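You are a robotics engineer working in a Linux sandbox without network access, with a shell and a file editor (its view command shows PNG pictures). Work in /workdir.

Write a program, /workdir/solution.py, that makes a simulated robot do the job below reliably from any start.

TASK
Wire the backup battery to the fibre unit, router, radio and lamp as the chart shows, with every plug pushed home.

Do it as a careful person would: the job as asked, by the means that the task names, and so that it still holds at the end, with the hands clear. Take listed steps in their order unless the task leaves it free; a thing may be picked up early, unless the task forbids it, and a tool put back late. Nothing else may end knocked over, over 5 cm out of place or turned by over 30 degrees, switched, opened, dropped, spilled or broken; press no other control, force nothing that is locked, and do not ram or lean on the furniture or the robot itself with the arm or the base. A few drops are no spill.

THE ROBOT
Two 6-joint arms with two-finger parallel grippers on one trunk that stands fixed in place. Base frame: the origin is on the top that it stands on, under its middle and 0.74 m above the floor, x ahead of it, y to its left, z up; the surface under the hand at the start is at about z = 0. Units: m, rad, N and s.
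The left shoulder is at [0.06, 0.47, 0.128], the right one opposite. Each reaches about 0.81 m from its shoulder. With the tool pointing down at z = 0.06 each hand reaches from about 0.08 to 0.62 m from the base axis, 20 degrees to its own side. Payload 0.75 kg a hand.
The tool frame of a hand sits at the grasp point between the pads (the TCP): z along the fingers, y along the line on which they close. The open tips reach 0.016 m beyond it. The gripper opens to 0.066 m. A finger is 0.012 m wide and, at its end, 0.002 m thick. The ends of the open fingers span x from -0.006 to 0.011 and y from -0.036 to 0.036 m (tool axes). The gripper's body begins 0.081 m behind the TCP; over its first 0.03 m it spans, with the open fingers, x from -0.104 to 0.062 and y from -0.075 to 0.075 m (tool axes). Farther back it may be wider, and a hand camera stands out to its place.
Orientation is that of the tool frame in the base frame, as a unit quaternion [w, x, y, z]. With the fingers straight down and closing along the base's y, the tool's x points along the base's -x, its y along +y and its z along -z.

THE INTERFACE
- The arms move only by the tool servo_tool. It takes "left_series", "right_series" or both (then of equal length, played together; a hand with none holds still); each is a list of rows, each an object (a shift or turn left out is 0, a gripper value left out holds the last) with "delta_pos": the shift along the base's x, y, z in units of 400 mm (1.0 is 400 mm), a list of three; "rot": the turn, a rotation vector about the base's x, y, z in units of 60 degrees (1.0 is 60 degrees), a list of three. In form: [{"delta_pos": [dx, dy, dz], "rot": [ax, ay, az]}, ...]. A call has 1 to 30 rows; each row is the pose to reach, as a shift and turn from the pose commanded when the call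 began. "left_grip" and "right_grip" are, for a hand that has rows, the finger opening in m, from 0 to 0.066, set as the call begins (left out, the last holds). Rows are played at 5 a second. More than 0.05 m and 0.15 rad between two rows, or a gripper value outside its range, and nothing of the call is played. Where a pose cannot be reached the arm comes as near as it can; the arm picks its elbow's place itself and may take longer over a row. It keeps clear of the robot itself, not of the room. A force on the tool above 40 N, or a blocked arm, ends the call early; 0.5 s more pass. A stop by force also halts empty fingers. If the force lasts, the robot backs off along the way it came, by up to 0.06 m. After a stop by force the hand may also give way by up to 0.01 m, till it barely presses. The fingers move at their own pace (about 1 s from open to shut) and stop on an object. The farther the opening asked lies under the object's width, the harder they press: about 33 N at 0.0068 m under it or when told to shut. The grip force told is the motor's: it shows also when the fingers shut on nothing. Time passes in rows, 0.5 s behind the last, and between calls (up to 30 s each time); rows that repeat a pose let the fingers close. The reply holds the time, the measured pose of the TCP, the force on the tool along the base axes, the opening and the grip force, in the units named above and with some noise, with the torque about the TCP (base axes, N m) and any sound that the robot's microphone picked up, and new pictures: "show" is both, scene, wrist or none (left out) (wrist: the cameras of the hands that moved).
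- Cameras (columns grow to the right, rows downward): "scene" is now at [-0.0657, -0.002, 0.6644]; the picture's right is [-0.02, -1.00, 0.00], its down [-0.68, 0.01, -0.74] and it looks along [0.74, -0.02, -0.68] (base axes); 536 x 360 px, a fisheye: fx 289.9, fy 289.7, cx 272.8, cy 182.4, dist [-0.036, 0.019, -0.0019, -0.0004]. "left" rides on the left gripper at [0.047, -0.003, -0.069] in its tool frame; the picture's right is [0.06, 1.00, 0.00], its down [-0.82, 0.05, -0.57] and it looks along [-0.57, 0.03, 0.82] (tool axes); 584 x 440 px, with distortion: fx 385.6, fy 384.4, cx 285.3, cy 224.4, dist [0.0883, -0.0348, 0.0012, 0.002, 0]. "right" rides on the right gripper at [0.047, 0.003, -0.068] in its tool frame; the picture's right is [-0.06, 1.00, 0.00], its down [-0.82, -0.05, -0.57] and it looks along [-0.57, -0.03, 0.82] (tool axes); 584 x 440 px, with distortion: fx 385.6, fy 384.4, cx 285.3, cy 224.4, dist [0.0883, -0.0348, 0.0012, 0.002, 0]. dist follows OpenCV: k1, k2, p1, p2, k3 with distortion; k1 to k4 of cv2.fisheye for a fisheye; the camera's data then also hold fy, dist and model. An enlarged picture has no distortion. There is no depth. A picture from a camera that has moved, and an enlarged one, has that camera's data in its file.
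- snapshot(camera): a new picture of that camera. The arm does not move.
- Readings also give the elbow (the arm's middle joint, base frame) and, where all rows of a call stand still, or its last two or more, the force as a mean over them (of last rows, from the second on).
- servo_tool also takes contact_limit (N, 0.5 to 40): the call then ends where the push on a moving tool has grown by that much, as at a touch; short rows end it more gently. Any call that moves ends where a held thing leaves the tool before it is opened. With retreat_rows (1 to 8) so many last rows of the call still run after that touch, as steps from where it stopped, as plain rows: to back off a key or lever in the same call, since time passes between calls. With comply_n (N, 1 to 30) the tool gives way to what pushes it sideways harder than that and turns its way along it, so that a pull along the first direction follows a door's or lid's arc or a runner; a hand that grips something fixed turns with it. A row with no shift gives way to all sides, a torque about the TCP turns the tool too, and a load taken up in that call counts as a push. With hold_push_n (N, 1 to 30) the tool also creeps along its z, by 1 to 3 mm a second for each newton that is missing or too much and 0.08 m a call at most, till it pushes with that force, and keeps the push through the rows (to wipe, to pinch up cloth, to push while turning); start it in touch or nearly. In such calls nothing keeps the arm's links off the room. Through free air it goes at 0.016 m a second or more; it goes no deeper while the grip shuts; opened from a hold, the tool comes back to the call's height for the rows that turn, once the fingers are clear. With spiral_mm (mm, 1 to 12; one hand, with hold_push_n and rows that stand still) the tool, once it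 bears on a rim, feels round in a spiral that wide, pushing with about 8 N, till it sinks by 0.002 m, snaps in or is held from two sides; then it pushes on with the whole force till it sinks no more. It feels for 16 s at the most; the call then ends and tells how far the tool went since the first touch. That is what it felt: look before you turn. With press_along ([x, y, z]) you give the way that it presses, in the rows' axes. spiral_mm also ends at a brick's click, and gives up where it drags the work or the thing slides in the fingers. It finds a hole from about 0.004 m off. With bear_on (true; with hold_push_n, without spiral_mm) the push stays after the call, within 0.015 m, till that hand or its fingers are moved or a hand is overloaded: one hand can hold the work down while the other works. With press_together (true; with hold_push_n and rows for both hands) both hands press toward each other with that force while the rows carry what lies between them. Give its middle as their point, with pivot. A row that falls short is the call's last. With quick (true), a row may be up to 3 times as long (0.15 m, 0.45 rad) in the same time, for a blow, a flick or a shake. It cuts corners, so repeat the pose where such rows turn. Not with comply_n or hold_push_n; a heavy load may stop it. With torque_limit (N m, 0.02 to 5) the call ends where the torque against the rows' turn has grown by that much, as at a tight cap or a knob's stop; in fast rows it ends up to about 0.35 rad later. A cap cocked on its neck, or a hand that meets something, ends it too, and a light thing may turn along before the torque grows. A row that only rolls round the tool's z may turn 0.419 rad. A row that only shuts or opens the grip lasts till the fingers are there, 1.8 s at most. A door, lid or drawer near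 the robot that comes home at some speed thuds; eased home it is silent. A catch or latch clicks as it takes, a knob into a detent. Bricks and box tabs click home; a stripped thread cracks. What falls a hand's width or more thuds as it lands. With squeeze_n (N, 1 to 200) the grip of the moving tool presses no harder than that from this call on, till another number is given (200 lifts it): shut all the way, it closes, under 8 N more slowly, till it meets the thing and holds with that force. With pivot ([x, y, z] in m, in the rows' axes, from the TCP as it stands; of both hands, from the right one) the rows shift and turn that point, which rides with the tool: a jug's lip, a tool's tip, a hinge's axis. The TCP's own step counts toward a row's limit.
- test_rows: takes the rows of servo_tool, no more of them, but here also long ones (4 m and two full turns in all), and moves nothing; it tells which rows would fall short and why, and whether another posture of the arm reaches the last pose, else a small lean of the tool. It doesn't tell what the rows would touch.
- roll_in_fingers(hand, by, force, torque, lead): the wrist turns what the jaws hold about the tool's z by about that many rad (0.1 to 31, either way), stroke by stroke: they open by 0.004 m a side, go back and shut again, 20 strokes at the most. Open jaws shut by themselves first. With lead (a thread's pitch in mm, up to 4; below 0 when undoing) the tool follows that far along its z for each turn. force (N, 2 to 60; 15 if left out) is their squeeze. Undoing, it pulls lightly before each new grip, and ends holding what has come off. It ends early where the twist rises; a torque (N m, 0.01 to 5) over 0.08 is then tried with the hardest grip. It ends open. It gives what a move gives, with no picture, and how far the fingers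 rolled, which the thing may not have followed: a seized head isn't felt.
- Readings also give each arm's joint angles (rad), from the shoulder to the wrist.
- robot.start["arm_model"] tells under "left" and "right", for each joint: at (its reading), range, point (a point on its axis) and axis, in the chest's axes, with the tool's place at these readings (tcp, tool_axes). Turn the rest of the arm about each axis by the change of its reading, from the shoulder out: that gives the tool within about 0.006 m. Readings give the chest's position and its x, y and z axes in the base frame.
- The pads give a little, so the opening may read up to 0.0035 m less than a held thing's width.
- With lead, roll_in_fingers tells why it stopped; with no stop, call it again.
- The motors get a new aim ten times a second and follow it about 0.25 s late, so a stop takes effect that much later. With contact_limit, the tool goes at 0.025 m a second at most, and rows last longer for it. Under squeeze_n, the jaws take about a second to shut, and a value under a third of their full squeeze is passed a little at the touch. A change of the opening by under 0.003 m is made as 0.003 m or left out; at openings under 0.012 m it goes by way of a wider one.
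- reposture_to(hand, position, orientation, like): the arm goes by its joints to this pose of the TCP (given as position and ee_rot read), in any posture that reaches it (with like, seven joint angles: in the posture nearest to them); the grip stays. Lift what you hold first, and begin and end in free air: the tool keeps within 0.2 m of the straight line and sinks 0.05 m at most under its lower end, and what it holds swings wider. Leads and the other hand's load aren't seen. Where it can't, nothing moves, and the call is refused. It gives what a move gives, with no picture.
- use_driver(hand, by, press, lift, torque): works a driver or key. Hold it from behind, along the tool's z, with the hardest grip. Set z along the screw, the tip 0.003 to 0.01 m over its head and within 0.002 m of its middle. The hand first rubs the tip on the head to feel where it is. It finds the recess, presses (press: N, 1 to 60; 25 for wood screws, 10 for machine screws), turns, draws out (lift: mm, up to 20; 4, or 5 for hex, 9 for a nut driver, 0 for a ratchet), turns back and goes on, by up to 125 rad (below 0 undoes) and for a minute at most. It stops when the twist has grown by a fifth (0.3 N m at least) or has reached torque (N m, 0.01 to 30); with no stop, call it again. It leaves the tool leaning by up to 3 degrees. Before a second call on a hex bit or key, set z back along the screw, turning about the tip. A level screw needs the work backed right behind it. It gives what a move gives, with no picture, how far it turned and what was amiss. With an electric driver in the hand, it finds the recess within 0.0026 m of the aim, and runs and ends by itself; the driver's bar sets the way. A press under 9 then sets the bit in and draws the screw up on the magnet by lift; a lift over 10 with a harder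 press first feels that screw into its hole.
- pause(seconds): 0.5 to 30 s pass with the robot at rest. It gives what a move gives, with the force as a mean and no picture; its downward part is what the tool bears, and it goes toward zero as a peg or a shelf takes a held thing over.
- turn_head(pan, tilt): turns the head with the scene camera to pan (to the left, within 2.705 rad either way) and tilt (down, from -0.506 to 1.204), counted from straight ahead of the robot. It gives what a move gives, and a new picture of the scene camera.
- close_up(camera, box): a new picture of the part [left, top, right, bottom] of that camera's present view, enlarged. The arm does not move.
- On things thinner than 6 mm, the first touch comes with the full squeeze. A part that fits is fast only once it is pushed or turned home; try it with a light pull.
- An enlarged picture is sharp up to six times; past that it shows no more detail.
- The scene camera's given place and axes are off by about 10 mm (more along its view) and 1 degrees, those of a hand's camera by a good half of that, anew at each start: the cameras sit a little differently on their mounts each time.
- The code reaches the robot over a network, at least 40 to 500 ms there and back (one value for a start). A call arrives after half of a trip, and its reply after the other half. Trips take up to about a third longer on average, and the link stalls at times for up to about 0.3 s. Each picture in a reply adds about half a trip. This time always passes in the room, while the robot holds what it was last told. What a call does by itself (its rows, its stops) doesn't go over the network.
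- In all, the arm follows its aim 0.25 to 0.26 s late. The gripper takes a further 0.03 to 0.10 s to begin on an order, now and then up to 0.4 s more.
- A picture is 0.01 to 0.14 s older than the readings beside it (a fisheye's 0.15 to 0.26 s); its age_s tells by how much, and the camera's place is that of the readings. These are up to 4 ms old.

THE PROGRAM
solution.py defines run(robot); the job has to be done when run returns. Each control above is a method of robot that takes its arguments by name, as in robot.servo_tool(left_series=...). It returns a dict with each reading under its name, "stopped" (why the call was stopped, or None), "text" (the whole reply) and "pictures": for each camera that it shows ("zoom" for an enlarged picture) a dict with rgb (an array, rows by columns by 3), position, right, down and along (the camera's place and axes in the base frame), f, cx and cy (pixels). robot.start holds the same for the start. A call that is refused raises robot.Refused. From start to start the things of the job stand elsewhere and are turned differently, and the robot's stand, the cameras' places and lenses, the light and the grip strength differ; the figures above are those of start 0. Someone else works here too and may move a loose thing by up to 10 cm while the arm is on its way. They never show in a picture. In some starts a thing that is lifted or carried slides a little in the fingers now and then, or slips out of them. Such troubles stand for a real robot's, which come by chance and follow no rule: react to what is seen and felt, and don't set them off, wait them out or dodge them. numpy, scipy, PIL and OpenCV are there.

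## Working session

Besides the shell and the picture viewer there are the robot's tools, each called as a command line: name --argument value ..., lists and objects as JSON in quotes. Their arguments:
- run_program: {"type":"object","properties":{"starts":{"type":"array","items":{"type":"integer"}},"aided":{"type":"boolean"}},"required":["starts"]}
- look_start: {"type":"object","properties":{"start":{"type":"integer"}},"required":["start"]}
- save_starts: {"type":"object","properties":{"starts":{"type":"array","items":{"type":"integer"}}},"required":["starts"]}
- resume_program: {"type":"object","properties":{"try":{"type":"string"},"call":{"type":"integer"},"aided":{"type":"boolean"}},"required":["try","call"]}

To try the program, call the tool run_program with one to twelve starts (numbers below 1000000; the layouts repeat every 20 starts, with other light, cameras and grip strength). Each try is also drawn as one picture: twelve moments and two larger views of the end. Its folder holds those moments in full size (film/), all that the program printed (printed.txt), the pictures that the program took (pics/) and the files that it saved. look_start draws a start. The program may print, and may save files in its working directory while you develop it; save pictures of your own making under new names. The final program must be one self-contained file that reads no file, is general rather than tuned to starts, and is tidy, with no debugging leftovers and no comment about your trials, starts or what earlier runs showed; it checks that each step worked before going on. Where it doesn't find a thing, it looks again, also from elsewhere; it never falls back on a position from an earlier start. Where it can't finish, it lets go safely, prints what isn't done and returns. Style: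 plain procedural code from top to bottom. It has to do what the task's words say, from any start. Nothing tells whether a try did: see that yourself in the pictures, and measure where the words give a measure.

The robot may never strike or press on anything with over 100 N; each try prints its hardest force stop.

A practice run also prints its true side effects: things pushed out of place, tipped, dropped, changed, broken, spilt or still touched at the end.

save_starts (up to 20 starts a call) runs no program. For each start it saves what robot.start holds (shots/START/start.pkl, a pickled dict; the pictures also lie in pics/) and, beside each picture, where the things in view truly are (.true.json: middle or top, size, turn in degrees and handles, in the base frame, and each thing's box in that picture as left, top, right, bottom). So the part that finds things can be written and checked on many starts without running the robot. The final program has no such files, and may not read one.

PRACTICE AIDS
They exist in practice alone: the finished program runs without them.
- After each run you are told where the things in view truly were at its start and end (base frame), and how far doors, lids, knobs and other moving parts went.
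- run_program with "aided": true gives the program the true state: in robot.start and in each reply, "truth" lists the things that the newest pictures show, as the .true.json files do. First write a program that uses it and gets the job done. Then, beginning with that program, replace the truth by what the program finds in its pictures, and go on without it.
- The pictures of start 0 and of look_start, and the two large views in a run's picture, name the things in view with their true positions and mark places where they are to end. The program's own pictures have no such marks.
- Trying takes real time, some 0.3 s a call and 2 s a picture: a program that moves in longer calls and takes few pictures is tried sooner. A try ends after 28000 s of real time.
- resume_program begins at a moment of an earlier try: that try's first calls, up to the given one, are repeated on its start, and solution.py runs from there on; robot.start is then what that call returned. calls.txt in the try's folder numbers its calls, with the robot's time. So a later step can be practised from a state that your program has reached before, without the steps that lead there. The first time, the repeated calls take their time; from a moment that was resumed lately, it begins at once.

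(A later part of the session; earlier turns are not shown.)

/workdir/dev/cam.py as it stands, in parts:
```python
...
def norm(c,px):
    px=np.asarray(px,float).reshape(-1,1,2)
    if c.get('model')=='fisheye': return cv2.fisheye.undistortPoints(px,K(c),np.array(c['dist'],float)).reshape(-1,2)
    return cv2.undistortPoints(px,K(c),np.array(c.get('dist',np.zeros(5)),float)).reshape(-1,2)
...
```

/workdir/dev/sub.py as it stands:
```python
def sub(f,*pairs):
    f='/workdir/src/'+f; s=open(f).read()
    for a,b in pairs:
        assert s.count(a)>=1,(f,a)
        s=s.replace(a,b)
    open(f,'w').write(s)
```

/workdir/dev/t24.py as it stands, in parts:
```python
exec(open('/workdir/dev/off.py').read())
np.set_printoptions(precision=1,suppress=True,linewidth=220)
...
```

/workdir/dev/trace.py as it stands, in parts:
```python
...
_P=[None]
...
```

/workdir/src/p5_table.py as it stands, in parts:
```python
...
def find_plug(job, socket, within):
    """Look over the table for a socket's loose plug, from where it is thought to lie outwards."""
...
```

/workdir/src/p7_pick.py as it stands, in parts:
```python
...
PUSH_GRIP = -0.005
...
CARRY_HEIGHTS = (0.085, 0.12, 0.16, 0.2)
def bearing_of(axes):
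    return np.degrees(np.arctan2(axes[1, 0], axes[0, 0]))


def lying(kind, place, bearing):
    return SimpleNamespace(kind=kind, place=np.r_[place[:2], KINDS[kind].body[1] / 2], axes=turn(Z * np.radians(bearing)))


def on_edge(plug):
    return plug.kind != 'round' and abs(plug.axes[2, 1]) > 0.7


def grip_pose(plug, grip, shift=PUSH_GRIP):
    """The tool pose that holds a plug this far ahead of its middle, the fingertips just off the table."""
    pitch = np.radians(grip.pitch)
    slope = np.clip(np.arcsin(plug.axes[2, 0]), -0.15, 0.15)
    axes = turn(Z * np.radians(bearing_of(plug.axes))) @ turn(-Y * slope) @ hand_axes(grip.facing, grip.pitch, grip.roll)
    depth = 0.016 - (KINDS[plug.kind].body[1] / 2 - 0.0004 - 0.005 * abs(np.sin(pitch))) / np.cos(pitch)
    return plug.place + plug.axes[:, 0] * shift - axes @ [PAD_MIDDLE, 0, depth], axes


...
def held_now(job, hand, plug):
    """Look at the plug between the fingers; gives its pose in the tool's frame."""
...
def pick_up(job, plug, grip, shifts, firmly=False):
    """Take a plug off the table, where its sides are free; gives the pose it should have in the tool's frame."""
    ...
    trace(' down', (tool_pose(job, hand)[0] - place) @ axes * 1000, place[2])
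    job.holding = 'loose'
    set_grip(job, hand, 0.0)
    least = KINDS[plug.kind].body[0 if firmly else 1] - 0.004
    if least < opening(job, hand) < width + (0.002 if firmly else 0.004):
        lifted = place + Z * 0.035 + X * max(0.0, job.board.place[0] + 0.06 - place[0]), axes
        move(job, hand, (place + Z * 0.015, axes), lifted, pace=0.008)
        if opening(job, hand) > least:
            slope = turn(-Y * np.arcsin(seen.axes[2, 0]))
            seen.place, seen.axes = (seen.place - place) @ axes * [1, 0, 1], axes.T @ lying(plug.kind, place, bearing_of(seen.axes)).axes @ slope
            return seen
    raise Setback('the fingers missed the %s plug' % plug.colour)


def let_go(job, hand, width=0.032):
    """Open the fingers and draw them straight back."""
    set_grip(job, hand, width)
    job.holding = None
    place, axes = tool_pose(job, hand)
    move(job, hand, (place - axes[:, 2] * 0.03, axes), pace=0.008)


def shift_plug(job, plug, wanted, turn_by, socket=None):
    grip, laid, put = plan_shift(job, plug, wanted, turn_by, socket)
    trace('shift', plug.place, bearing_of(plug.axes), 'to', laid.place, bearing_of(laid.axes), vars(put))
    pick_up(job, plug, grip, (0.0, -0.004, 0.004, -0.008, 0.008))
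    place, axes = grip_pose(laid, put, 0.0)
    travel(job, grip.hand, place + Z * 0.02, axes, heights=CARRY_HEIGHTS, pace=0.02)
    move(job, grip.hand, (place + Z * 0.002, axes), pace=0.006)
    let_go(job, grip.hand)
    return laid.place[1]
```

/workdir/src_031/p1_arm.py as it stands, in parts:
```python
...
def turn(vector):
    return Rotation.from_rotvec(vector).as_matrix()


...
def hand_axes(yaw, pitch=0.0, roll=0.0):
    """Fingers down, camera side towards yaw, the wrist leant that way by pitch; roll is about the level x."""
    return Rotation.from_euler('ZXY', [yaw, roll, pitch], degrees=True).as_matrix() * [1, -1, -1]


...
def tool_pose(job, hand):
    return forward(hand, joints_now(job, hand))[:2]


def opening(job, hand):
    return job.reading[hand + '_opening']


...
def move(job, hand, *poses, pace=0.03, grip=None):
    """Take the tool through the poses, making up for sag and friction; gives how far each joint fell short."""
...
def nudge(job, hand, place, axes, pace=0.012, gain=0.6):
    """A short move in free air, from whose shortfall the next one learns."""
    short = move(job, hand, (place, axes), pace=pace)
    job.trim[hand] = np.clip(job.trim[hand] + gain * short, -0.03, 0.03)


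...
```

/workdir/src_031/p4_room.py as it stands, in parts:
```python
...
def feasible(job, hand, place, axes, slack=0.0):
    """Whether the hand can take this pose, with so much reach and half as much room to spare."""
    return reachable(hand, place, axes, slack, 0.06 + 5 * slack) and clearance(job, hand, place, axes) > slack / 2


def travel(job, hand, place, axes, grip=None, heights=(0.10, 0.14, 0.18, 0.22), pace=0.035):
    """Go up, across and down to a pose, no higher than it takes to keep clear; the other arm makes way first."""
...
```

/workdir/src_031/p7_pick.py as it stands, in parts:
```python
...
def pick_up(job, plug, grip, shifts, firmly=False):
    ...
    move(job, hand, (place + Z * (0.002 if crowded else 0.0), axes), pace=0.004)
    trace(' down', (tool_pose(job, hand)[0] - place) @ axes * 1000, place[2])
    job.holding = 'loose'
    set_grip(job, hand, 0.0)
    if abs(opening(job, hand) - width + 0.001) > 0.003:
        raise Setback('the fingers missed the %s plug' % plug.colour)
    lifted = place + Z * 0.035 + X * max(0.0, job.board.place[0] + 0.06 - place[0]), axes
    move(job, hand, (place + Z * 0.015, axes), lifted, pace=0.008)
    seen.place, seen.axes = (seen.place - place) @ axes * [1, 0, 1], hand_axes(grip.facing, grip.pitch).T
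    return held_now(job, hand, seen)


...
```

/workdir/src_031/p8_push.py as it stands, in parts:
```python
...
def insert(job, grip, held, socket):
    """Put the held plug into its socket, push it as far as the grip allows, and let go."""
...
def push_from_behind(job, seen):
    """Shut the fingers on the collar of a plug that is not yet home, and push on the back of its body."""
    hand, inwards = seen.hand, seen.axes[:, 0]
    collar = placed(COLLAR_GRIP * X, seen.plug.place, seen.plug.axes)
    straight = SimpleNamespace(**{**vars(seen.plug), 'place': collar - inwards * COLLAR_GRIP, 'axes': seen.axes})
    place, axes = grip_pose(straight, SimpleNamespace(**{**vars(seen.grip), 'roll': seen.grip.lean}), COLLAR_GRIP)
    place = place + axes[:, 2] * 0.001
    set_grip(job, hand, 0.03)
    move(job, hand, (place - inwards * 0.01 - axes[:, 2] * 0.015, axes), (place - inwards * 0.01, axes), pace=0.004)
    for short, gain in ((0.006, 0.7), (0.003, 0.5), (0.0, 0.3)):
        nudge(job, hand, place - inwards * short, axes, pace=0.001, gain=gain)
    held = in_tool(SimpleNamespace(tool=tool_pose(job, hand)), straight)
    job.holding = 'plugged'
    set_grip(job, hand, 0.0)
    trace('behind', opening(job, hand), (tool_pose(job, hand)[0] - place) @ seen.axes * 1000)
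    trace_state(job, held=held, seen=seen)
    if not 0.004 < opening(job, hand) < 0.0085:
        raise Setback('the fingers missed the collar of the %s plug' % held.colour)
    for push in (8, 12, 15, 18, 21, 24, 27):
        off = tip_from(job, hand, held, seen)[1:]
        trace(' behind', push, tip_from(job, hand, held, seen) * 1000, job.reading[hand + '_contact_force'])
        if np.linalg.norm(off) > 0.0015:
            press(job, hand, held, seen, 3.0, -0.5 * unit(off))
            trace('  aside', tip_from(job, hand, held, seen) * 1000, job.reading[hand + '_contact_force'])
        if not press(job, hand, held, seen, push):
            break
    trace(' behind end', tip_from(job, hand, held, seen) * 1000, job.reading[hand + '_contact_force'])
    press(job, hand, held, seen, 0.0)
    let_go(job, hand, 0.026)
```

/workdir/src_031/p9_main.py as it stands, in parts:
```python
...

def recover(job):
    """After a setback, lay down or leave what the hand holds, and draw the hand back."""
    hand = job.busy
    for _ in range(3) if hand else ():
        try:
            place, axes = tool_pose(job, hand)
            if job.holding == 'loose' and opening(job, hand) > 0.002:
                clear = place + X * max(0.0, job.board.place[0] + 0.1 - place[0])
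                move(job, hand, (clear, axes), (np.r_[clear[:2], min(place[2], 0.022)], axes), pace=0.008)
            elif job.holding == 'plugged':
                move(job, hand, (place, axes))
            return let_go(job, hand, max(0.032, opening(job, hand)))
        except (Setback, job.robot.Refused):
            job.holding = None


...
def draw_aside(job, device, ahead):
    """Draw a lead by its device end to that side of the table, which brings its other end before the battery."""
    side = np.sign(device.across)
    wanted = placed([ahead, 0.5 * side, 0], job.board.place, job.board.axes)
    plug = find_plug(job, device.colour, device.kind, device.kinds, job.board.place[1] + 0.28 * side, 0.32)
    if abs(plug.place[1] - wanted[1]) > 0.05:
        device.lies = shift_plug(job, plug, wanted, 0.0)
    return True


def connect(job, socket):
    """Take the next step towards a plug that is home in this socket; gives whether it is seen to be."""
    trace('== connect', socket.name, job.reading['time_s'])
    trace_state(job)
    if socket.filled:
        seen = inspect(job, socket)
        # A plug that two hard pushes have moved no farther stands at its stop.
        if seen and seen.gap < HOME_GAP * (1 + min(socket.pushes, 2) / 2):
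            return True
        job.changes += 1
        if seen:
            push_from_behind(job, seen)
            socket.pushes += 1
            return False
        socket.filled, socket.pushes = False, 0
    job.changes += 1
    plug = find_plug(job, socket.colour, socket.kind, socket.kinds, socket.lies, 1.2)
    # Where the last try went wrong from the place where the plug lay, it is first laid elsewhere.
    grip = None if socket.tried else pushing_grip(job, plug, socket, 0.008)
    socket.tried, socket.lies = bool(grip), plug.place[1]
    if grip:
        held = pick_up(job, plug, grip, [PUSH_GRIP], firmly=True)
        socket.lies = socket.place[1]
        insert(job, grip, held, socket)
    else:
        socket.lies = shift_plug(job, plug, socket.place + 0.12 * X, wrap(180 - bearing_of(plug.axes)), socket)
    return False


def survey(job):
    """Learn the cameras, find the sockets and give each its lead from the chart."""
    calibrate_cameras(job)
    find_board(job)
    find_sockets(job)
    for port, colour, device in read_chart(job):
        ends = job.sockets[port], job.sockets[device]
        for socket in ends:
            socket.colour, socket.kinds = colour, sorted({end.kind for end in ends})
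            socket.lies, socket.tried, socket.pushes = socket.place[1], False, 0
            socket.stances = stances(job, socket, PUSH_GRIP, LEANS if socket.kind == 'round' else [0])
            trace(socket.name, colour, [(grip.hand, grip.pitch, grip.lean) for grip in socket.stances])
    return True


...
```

```bash
cd /workdir && python3 - <<'E'
import sys,re; sys.path.insert(0,'/workdir/dev')
from sub import sub
sub('p7_pick.py',
('''            slope = turn(-Y * np.arcsin(seen.axes[2, 0]))
            seen.place, seen.axes = (seen.place - place) @ axes * [1, 0, 1], axes.T @ lying(plug.kind, place, bearing_of(seen.axes)).axes @ slope
''','''            seen.place, seen.axes = (seen.place - place) @ axes * [1, 0, 1], hand_axes(grip.facing, grip.pitch).T
'''),
("-0.15, 0.15)\n    axes = turn(Z","-0.35, 0.35)\n    axes = turn(Z"),
('''    place, axes = grip_pose(laid, put, 0.0)
    travel(job, grip.hand, place + Z * 0.02, axes, heights=CARRY_HEIGHTS, pace=0.02)
    move(job, grip.hand, (place + Z * 0.002, axes), pace=0.006)
    let_go(job, grip.hand)
''','''    hand, (place, axes) = grip.hand, grip_pose(laid, put, 0.0)
    # A flat plug that stood on its edge is held by its faces; let go at a slant, it falls flat.
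    for roll in np.roll((45, -45), job.changes) if plug.kind != 'round' and opening(job, hand) < 0.013 else ():
        tipped, tipped_axes = grip_pose(laid, SimpleNamespace(**{**vars(put), 'roll': roll}), 0.0)
        if feasible(job, hand, tipped + Z * 0.009, tipped_axes):
            place, axes = tipped + Z * 0.009, tipped_axes
    travel(job, hand, place + Z * 0.02, axes, heights=CARRY_HEIGHTS, pace=0.02)
    move(job, hand, (place + Z * 0.002, axes), pace=0.006)
    let_go(job, hand, opening(job, hand) + 0.016)
'''))
sub('p8_push.py',
('''    for short, gain in ((0.006, 0.7), (0.003, 0.5), (0.0, 0.3)):
        nudge(job, hand, place - inwards * short, axes, pace=0.001, gain=gain)
''','''    for short in (0.006, 0.003, 0.0, 0.0, 0.0, 0.0):
        nudge(job, hand, place - inwards * short, axes, pace=0.001, gain=0.5)
        if np.linalg.norm(tool_pose(job, hand)[0] - place) < 0.002:
            break
'''),
("if np.linalg.norm(off) > 0.0015:","if np.linalg.norm(off * [0.6, 1]) > 0.0015:"))
sub('p9_main.py',
('''            recover(job)
''','''            recover(job)
            if isinstance(setback, Lost):
                break
'''),
('''    plug = find_plug(job, device.colour, device.kind, device.kinds, job.board.place[1] + 0.28 * side, 0.32)
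    if abs(plug.place[1] - wanted[1]) > 0.05:
''','''    plug = find_plug(job, device, 0.31)
    device.lies = plug.place[1]
    if abs(plug.place[1] - wanted[1]) > 0.05:
'''),
("find_plug(job, socket.colour, socket.kind, socket.kinds, socket.lies, 1.2)","find_plug(job, socket, 1.2)"),
("grip = None if socket.tried else pushing_grip","grip = None if socket.tried or on_edge(plug) else pushing_grip"),
("held = pick_up(job, plug, grip, [PUSH_GRIP], firmly=True)","held = held_now(job, grip.hand, pick_up(job, plug, grip, [PUSH_GRIP], firmly=True))"),
('''        ends = job.sockets[port], job.sockets[device]
        for socket in ends:
            socket.colour, socket.kinds = colour, sorted({end.kind for end in ends})
            socket.lies, socket.tried, socket.pushes = socket.place[1], False, 0
''','''        for socket, mate in ((job.sockets[port], device), (job.sockets[device], port)):
            socket.colour, socket.mate, socket.tried, socket.pushes = colour, mate, False, 0
            socket.lies = job.board.place[1] + (0.3 * np.sign(socket.across) if mate == port else 0.0)
'''))
E
cat >> dev/trace.py <<'E'
_attempt=attempt
def attempt(job,step,*a,tries):
    if _P[0].t>LIMIT and step is not park: return False
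    return _attempt(job,step,*a,tries=tries)
LIMIT=1900
E
dev/b.sh trace.py; sed -n '/^def draw_aside/,$p' src/p9_main.py
```

```text
def draw_aside(job, device, ahead):
    """Draw a lead by its device end to that side of the table, which brings its other end before the battery."""
    side = np.sign(device.across)
    wanted = placed([ahead, 0.5 * side, 0], job.board.place, job.board.axes)
    plug = find_plug(job, device, 0.31)
    device.lies = plug.place[1]
    if abs(plug.place[1] - wanted[1]) > 0.05:
        device.lies = shift_plug(job, plug, wanted, 0.0)
    return True


def connect(job, socket):
    """Take the next step towards a plug that is home in this socket; gives whether it is seen to be."""
    trace('== connect', socket.name, job.reading['time_s'])
    trace_state(job)
    if socket.filled:
        seen = inspect(job, socket)
        # A plug that two hard pushes have moved no farther stands at its stop.
        if seen and seen.gap < HOME_GAP * (1 + min(socket.pushes, 2) / 2):
            return True
        job.changes += 1
        if seen:
            push_from_behind(job, seen)
            socket.pushes += 1
            return False
        socket.filled, socket.pushes = False, 0
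    job.changes += 1
    plug = find_plug(job, socket, 1.2)
    # Where the last try went wrong from the place where the plug lay, it is first laid elsewhere.
    grip = None if socket.tried or on_edge(plug) else pushing_grip(job, plug, socket, 0.008)
    socket.tried, socket.lies = bool(grip), plug.place[1]
    if grip:
        held = held_now(job, grip.hand, pick_up(job, plug, grip, [PUSH_GRIP], firmly=True))
        socket.lies = socket.place[1]
        insert(job, grip, held, socket)
    else:
        socket.lies = shift_plug(job, plug, socket.place + 0.12 * X, wrap(180 - bearing_of(plug.axes)), socket)
    return False


def survey(job):
    """Learn the cameras, find the sockets and give each its lead from the chart."""
    calibrate_cameras(job)
    find_board(job)
    find_sockets(job)
    for port, colour, device in read_chart(job):
        for socket, mate in ((job.sockets[port], device), (job.sockets[device], port)):
            socket.colour, socket.mate, socket.tried, socket.pushes = colour, mate, False, 0
            socket.lies = job.board.place[1] + (0.3 * np.sign(socket.across) if mate == port else 0.0)
            socket.stances = stances(job, socket, PUSH_GRIP, LEANS if socket.kind == 'round' else [0])
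            trace(socket.name, colour, [(grip.hand, grip.pitch, grip.lean) for grip in socket.stances])
    return True


def run(robot):
    job = new_job(robot)
    for hand in HANDS:
        take_command(job, hand, *park_pose(hand))
    undone = list(SOCKETS)
    if attempt(job, survey, tries=2):
        trace_state(job)
        for name, ahead in (('lamp', 0.2), ('radio', 0.11), ('fibre unit', 0.2), ('router', 0.11)):
            attempt(job, draw_aside, job.sockets[name], ahead, tries=3)
        order = [job.sockets[name] for name in ('USB B', 'USB A', '9 V', '12 V', 'router', 'fibre unit', 'radio', 'lamp')]
        # Handling one lead can loosen another, so the last round is one in which nothing had to be touched.
        for _ in range(4):
            job.changes = 0
            undone = [socket.name for socket in order if not attempt(job, connect, socket, tries=7)]
            if not job.changes:
                break
    for hand in HANDS:
        attempt(job, park, hand, tries=1)
    print('Not done: the plugs of ' + ', '.join(undone) if undone else 'All eight plugs are home.')
```

run_program --starts '[0,2]'

```text
start 0: the program ran to its end; ended at 1667 s after 1045 calls; force stops 11, the hardest at 40 N; side effects: none; picture: runs/032_start0/film.png
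truly, at the start (base frame, m): yellow lead middle [0.447, -0.094, 0.003]; yellow round plug middle [0.478, 0.149, 0.006], turned 7.0 degrees; yellow round plug middle [0.386, -0.333, 0.006], turned 170.0 degrees; blue lead middle [0.4, -0.004, 0.004]; blue round plug middle [0.407, 0.242, 0.006], turned 3.0 degrees; blue round plug middle [0.424, -0.248, 0.006], turned -162.0 degrees; white lead middle [0.516, -0.017, 0.003]; white flat plug middle [0.485, -0.26, 0.005], turned 173.0 degrees; white small flat plug middle [0.548, 0.226, 0.005], turned -7.0 degrees; orange lead middle [0.457, 0.096, 0.003]; orange flat plug middle [0.377, -0.128, 0.005], turned 148.0 degrees
truly, at the end (base frame, m): yellow lead middle [0.438, -0.244, 0.018]; yellow round plug middle [0.329, -0.37, 0.042], turned 90.0 degrees; blue lead middle [0.429, -0.155, 0.016]; blue round plug middle [0.329, -0.045, 0.042], turned 91.0 degrees; white lead middle [0.452, 0.081, 0.021]; white flat plug middle [0.33, 0.005, 0.042], turned 89.0 degrees; orange lead middle [0.441, 0.186, 0.019]; orange flat plug middle [0.33, 0.056, 0.043], turned 93.0 degrees; orange round plug middle [0.329, 0.325, 0.043], turned 90.0 degrees
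Setback: the white plug cannot be taken this way
Setback: the white plug cannot be taken this way
Setback: the white plug cannot be taken this way
Setback: the white plug cannot be taken this way
Setback: the white plug cannot be taken this way
Setback: the yellow plug cannot be taken this way
Setback: the yellow plug cannot be taken this way
Setback: the yellow plug cannot be taken this way
Setback: the yellow plug cannot be taken this way
Setback: the yellow plug cannot be taken this way
Setback: the yellow plug cannot be taken this way
Setback: the yellow plug cannot be taken this way
Setback: the blue plug cannot be taken this way
All eight plugs are home.

start 2: the program ran to its end; ended at 1946 s after 1286 calls; force stops 9, the hardest at 40 N; side effects: none; picture: runs/032_start2/film.png
truly, at the start (base frame, m): yellow lead middle [0.389, -0.006, 0.003]; yellow round plug middle [0.445, 0.232, 0.006], turned -14.0 degrees; yellow round plug middle [0.351, -0.249, 0.006], turned 171.0 degrees; blue lead middle [0.4, 0.02, 0.004]; blue round plug middle [0.385, -0.208, 0.006], turned 152.0 degrees; white lead middle [0.56, -0.055, 0.003]; white flat plug middle [0.547, -0.301, 0.005], turned 177.0 degrees; white small flat plug middle [0.573, 0.189, 0.005], turned -3.0 degrees; orange lead middle [0.471, -0.139, 0.003]; orange flat plug middle [0.496, -0.379, 0.005], turned 180.0 degrees
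truly, at the end (base frame, m): yellow lead middle [0.441, -0.289, 0.018]; yellow round plug middle [0.329, -0.42, 0.042], turned 90.0 degrees; blue lead middle [0.453, -0.155, 0.004]; blue round plug middle [0.496, 0.075, 0.007], turned 134.0 degrees; blue round plug middle [0.443, -0.402, 0.006], turned -7.0 degrees; white lead middle [0.438, 0.081, 0.018]; white flat plug middle [0.33, -0.045, 0.042], turned 91.0 degrees; orange lead middle [0.426, 0.116, 0.018]; orange flat plug middle [0.342, 0.069, 0.006], turned 53.0 degrees; orange round plug middle [0.33, 0.275, 0.043], turned 83.0 degrees
Setback: the orange plug does not find the hole of the USB B
Setback: the yellow plug cannot be taken this way
Setback: the blue plug cannot be taken this way
Setback: the blue plug cannot be taken this way
Setback: the blue plug cannot be taken this way
Setback: the blue plug cannot be taken this way
Setback: the blue plug cannot be taken this way
Setback: the blue plug cannot be taken this way
Setback: the blue plug cannot be taken this way
Setback: the blue plug cannot be taken this way
Setback: the blue plug cannot be taken this way
Setback: the blue plug cannot be taken this way
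Setback: the blue plug cannot be taken this way
Setback: the blue plug cannot be taken this way
Setback: the blue plug cannot be taken this way
Setback: the blue plug cannot be taken this way
Setback: the white plug does not find the hole of the radio
Setback: the fingers missed the collar of the white plug
Setback: the left arm stopped: stopped in row 5 (left hand): the held thing left the tool; the commanded pose is now the measured one
Not done: the plugs of USB B, USB A, 9 V, 12 V, router, fibre unit, radio, lamp
```

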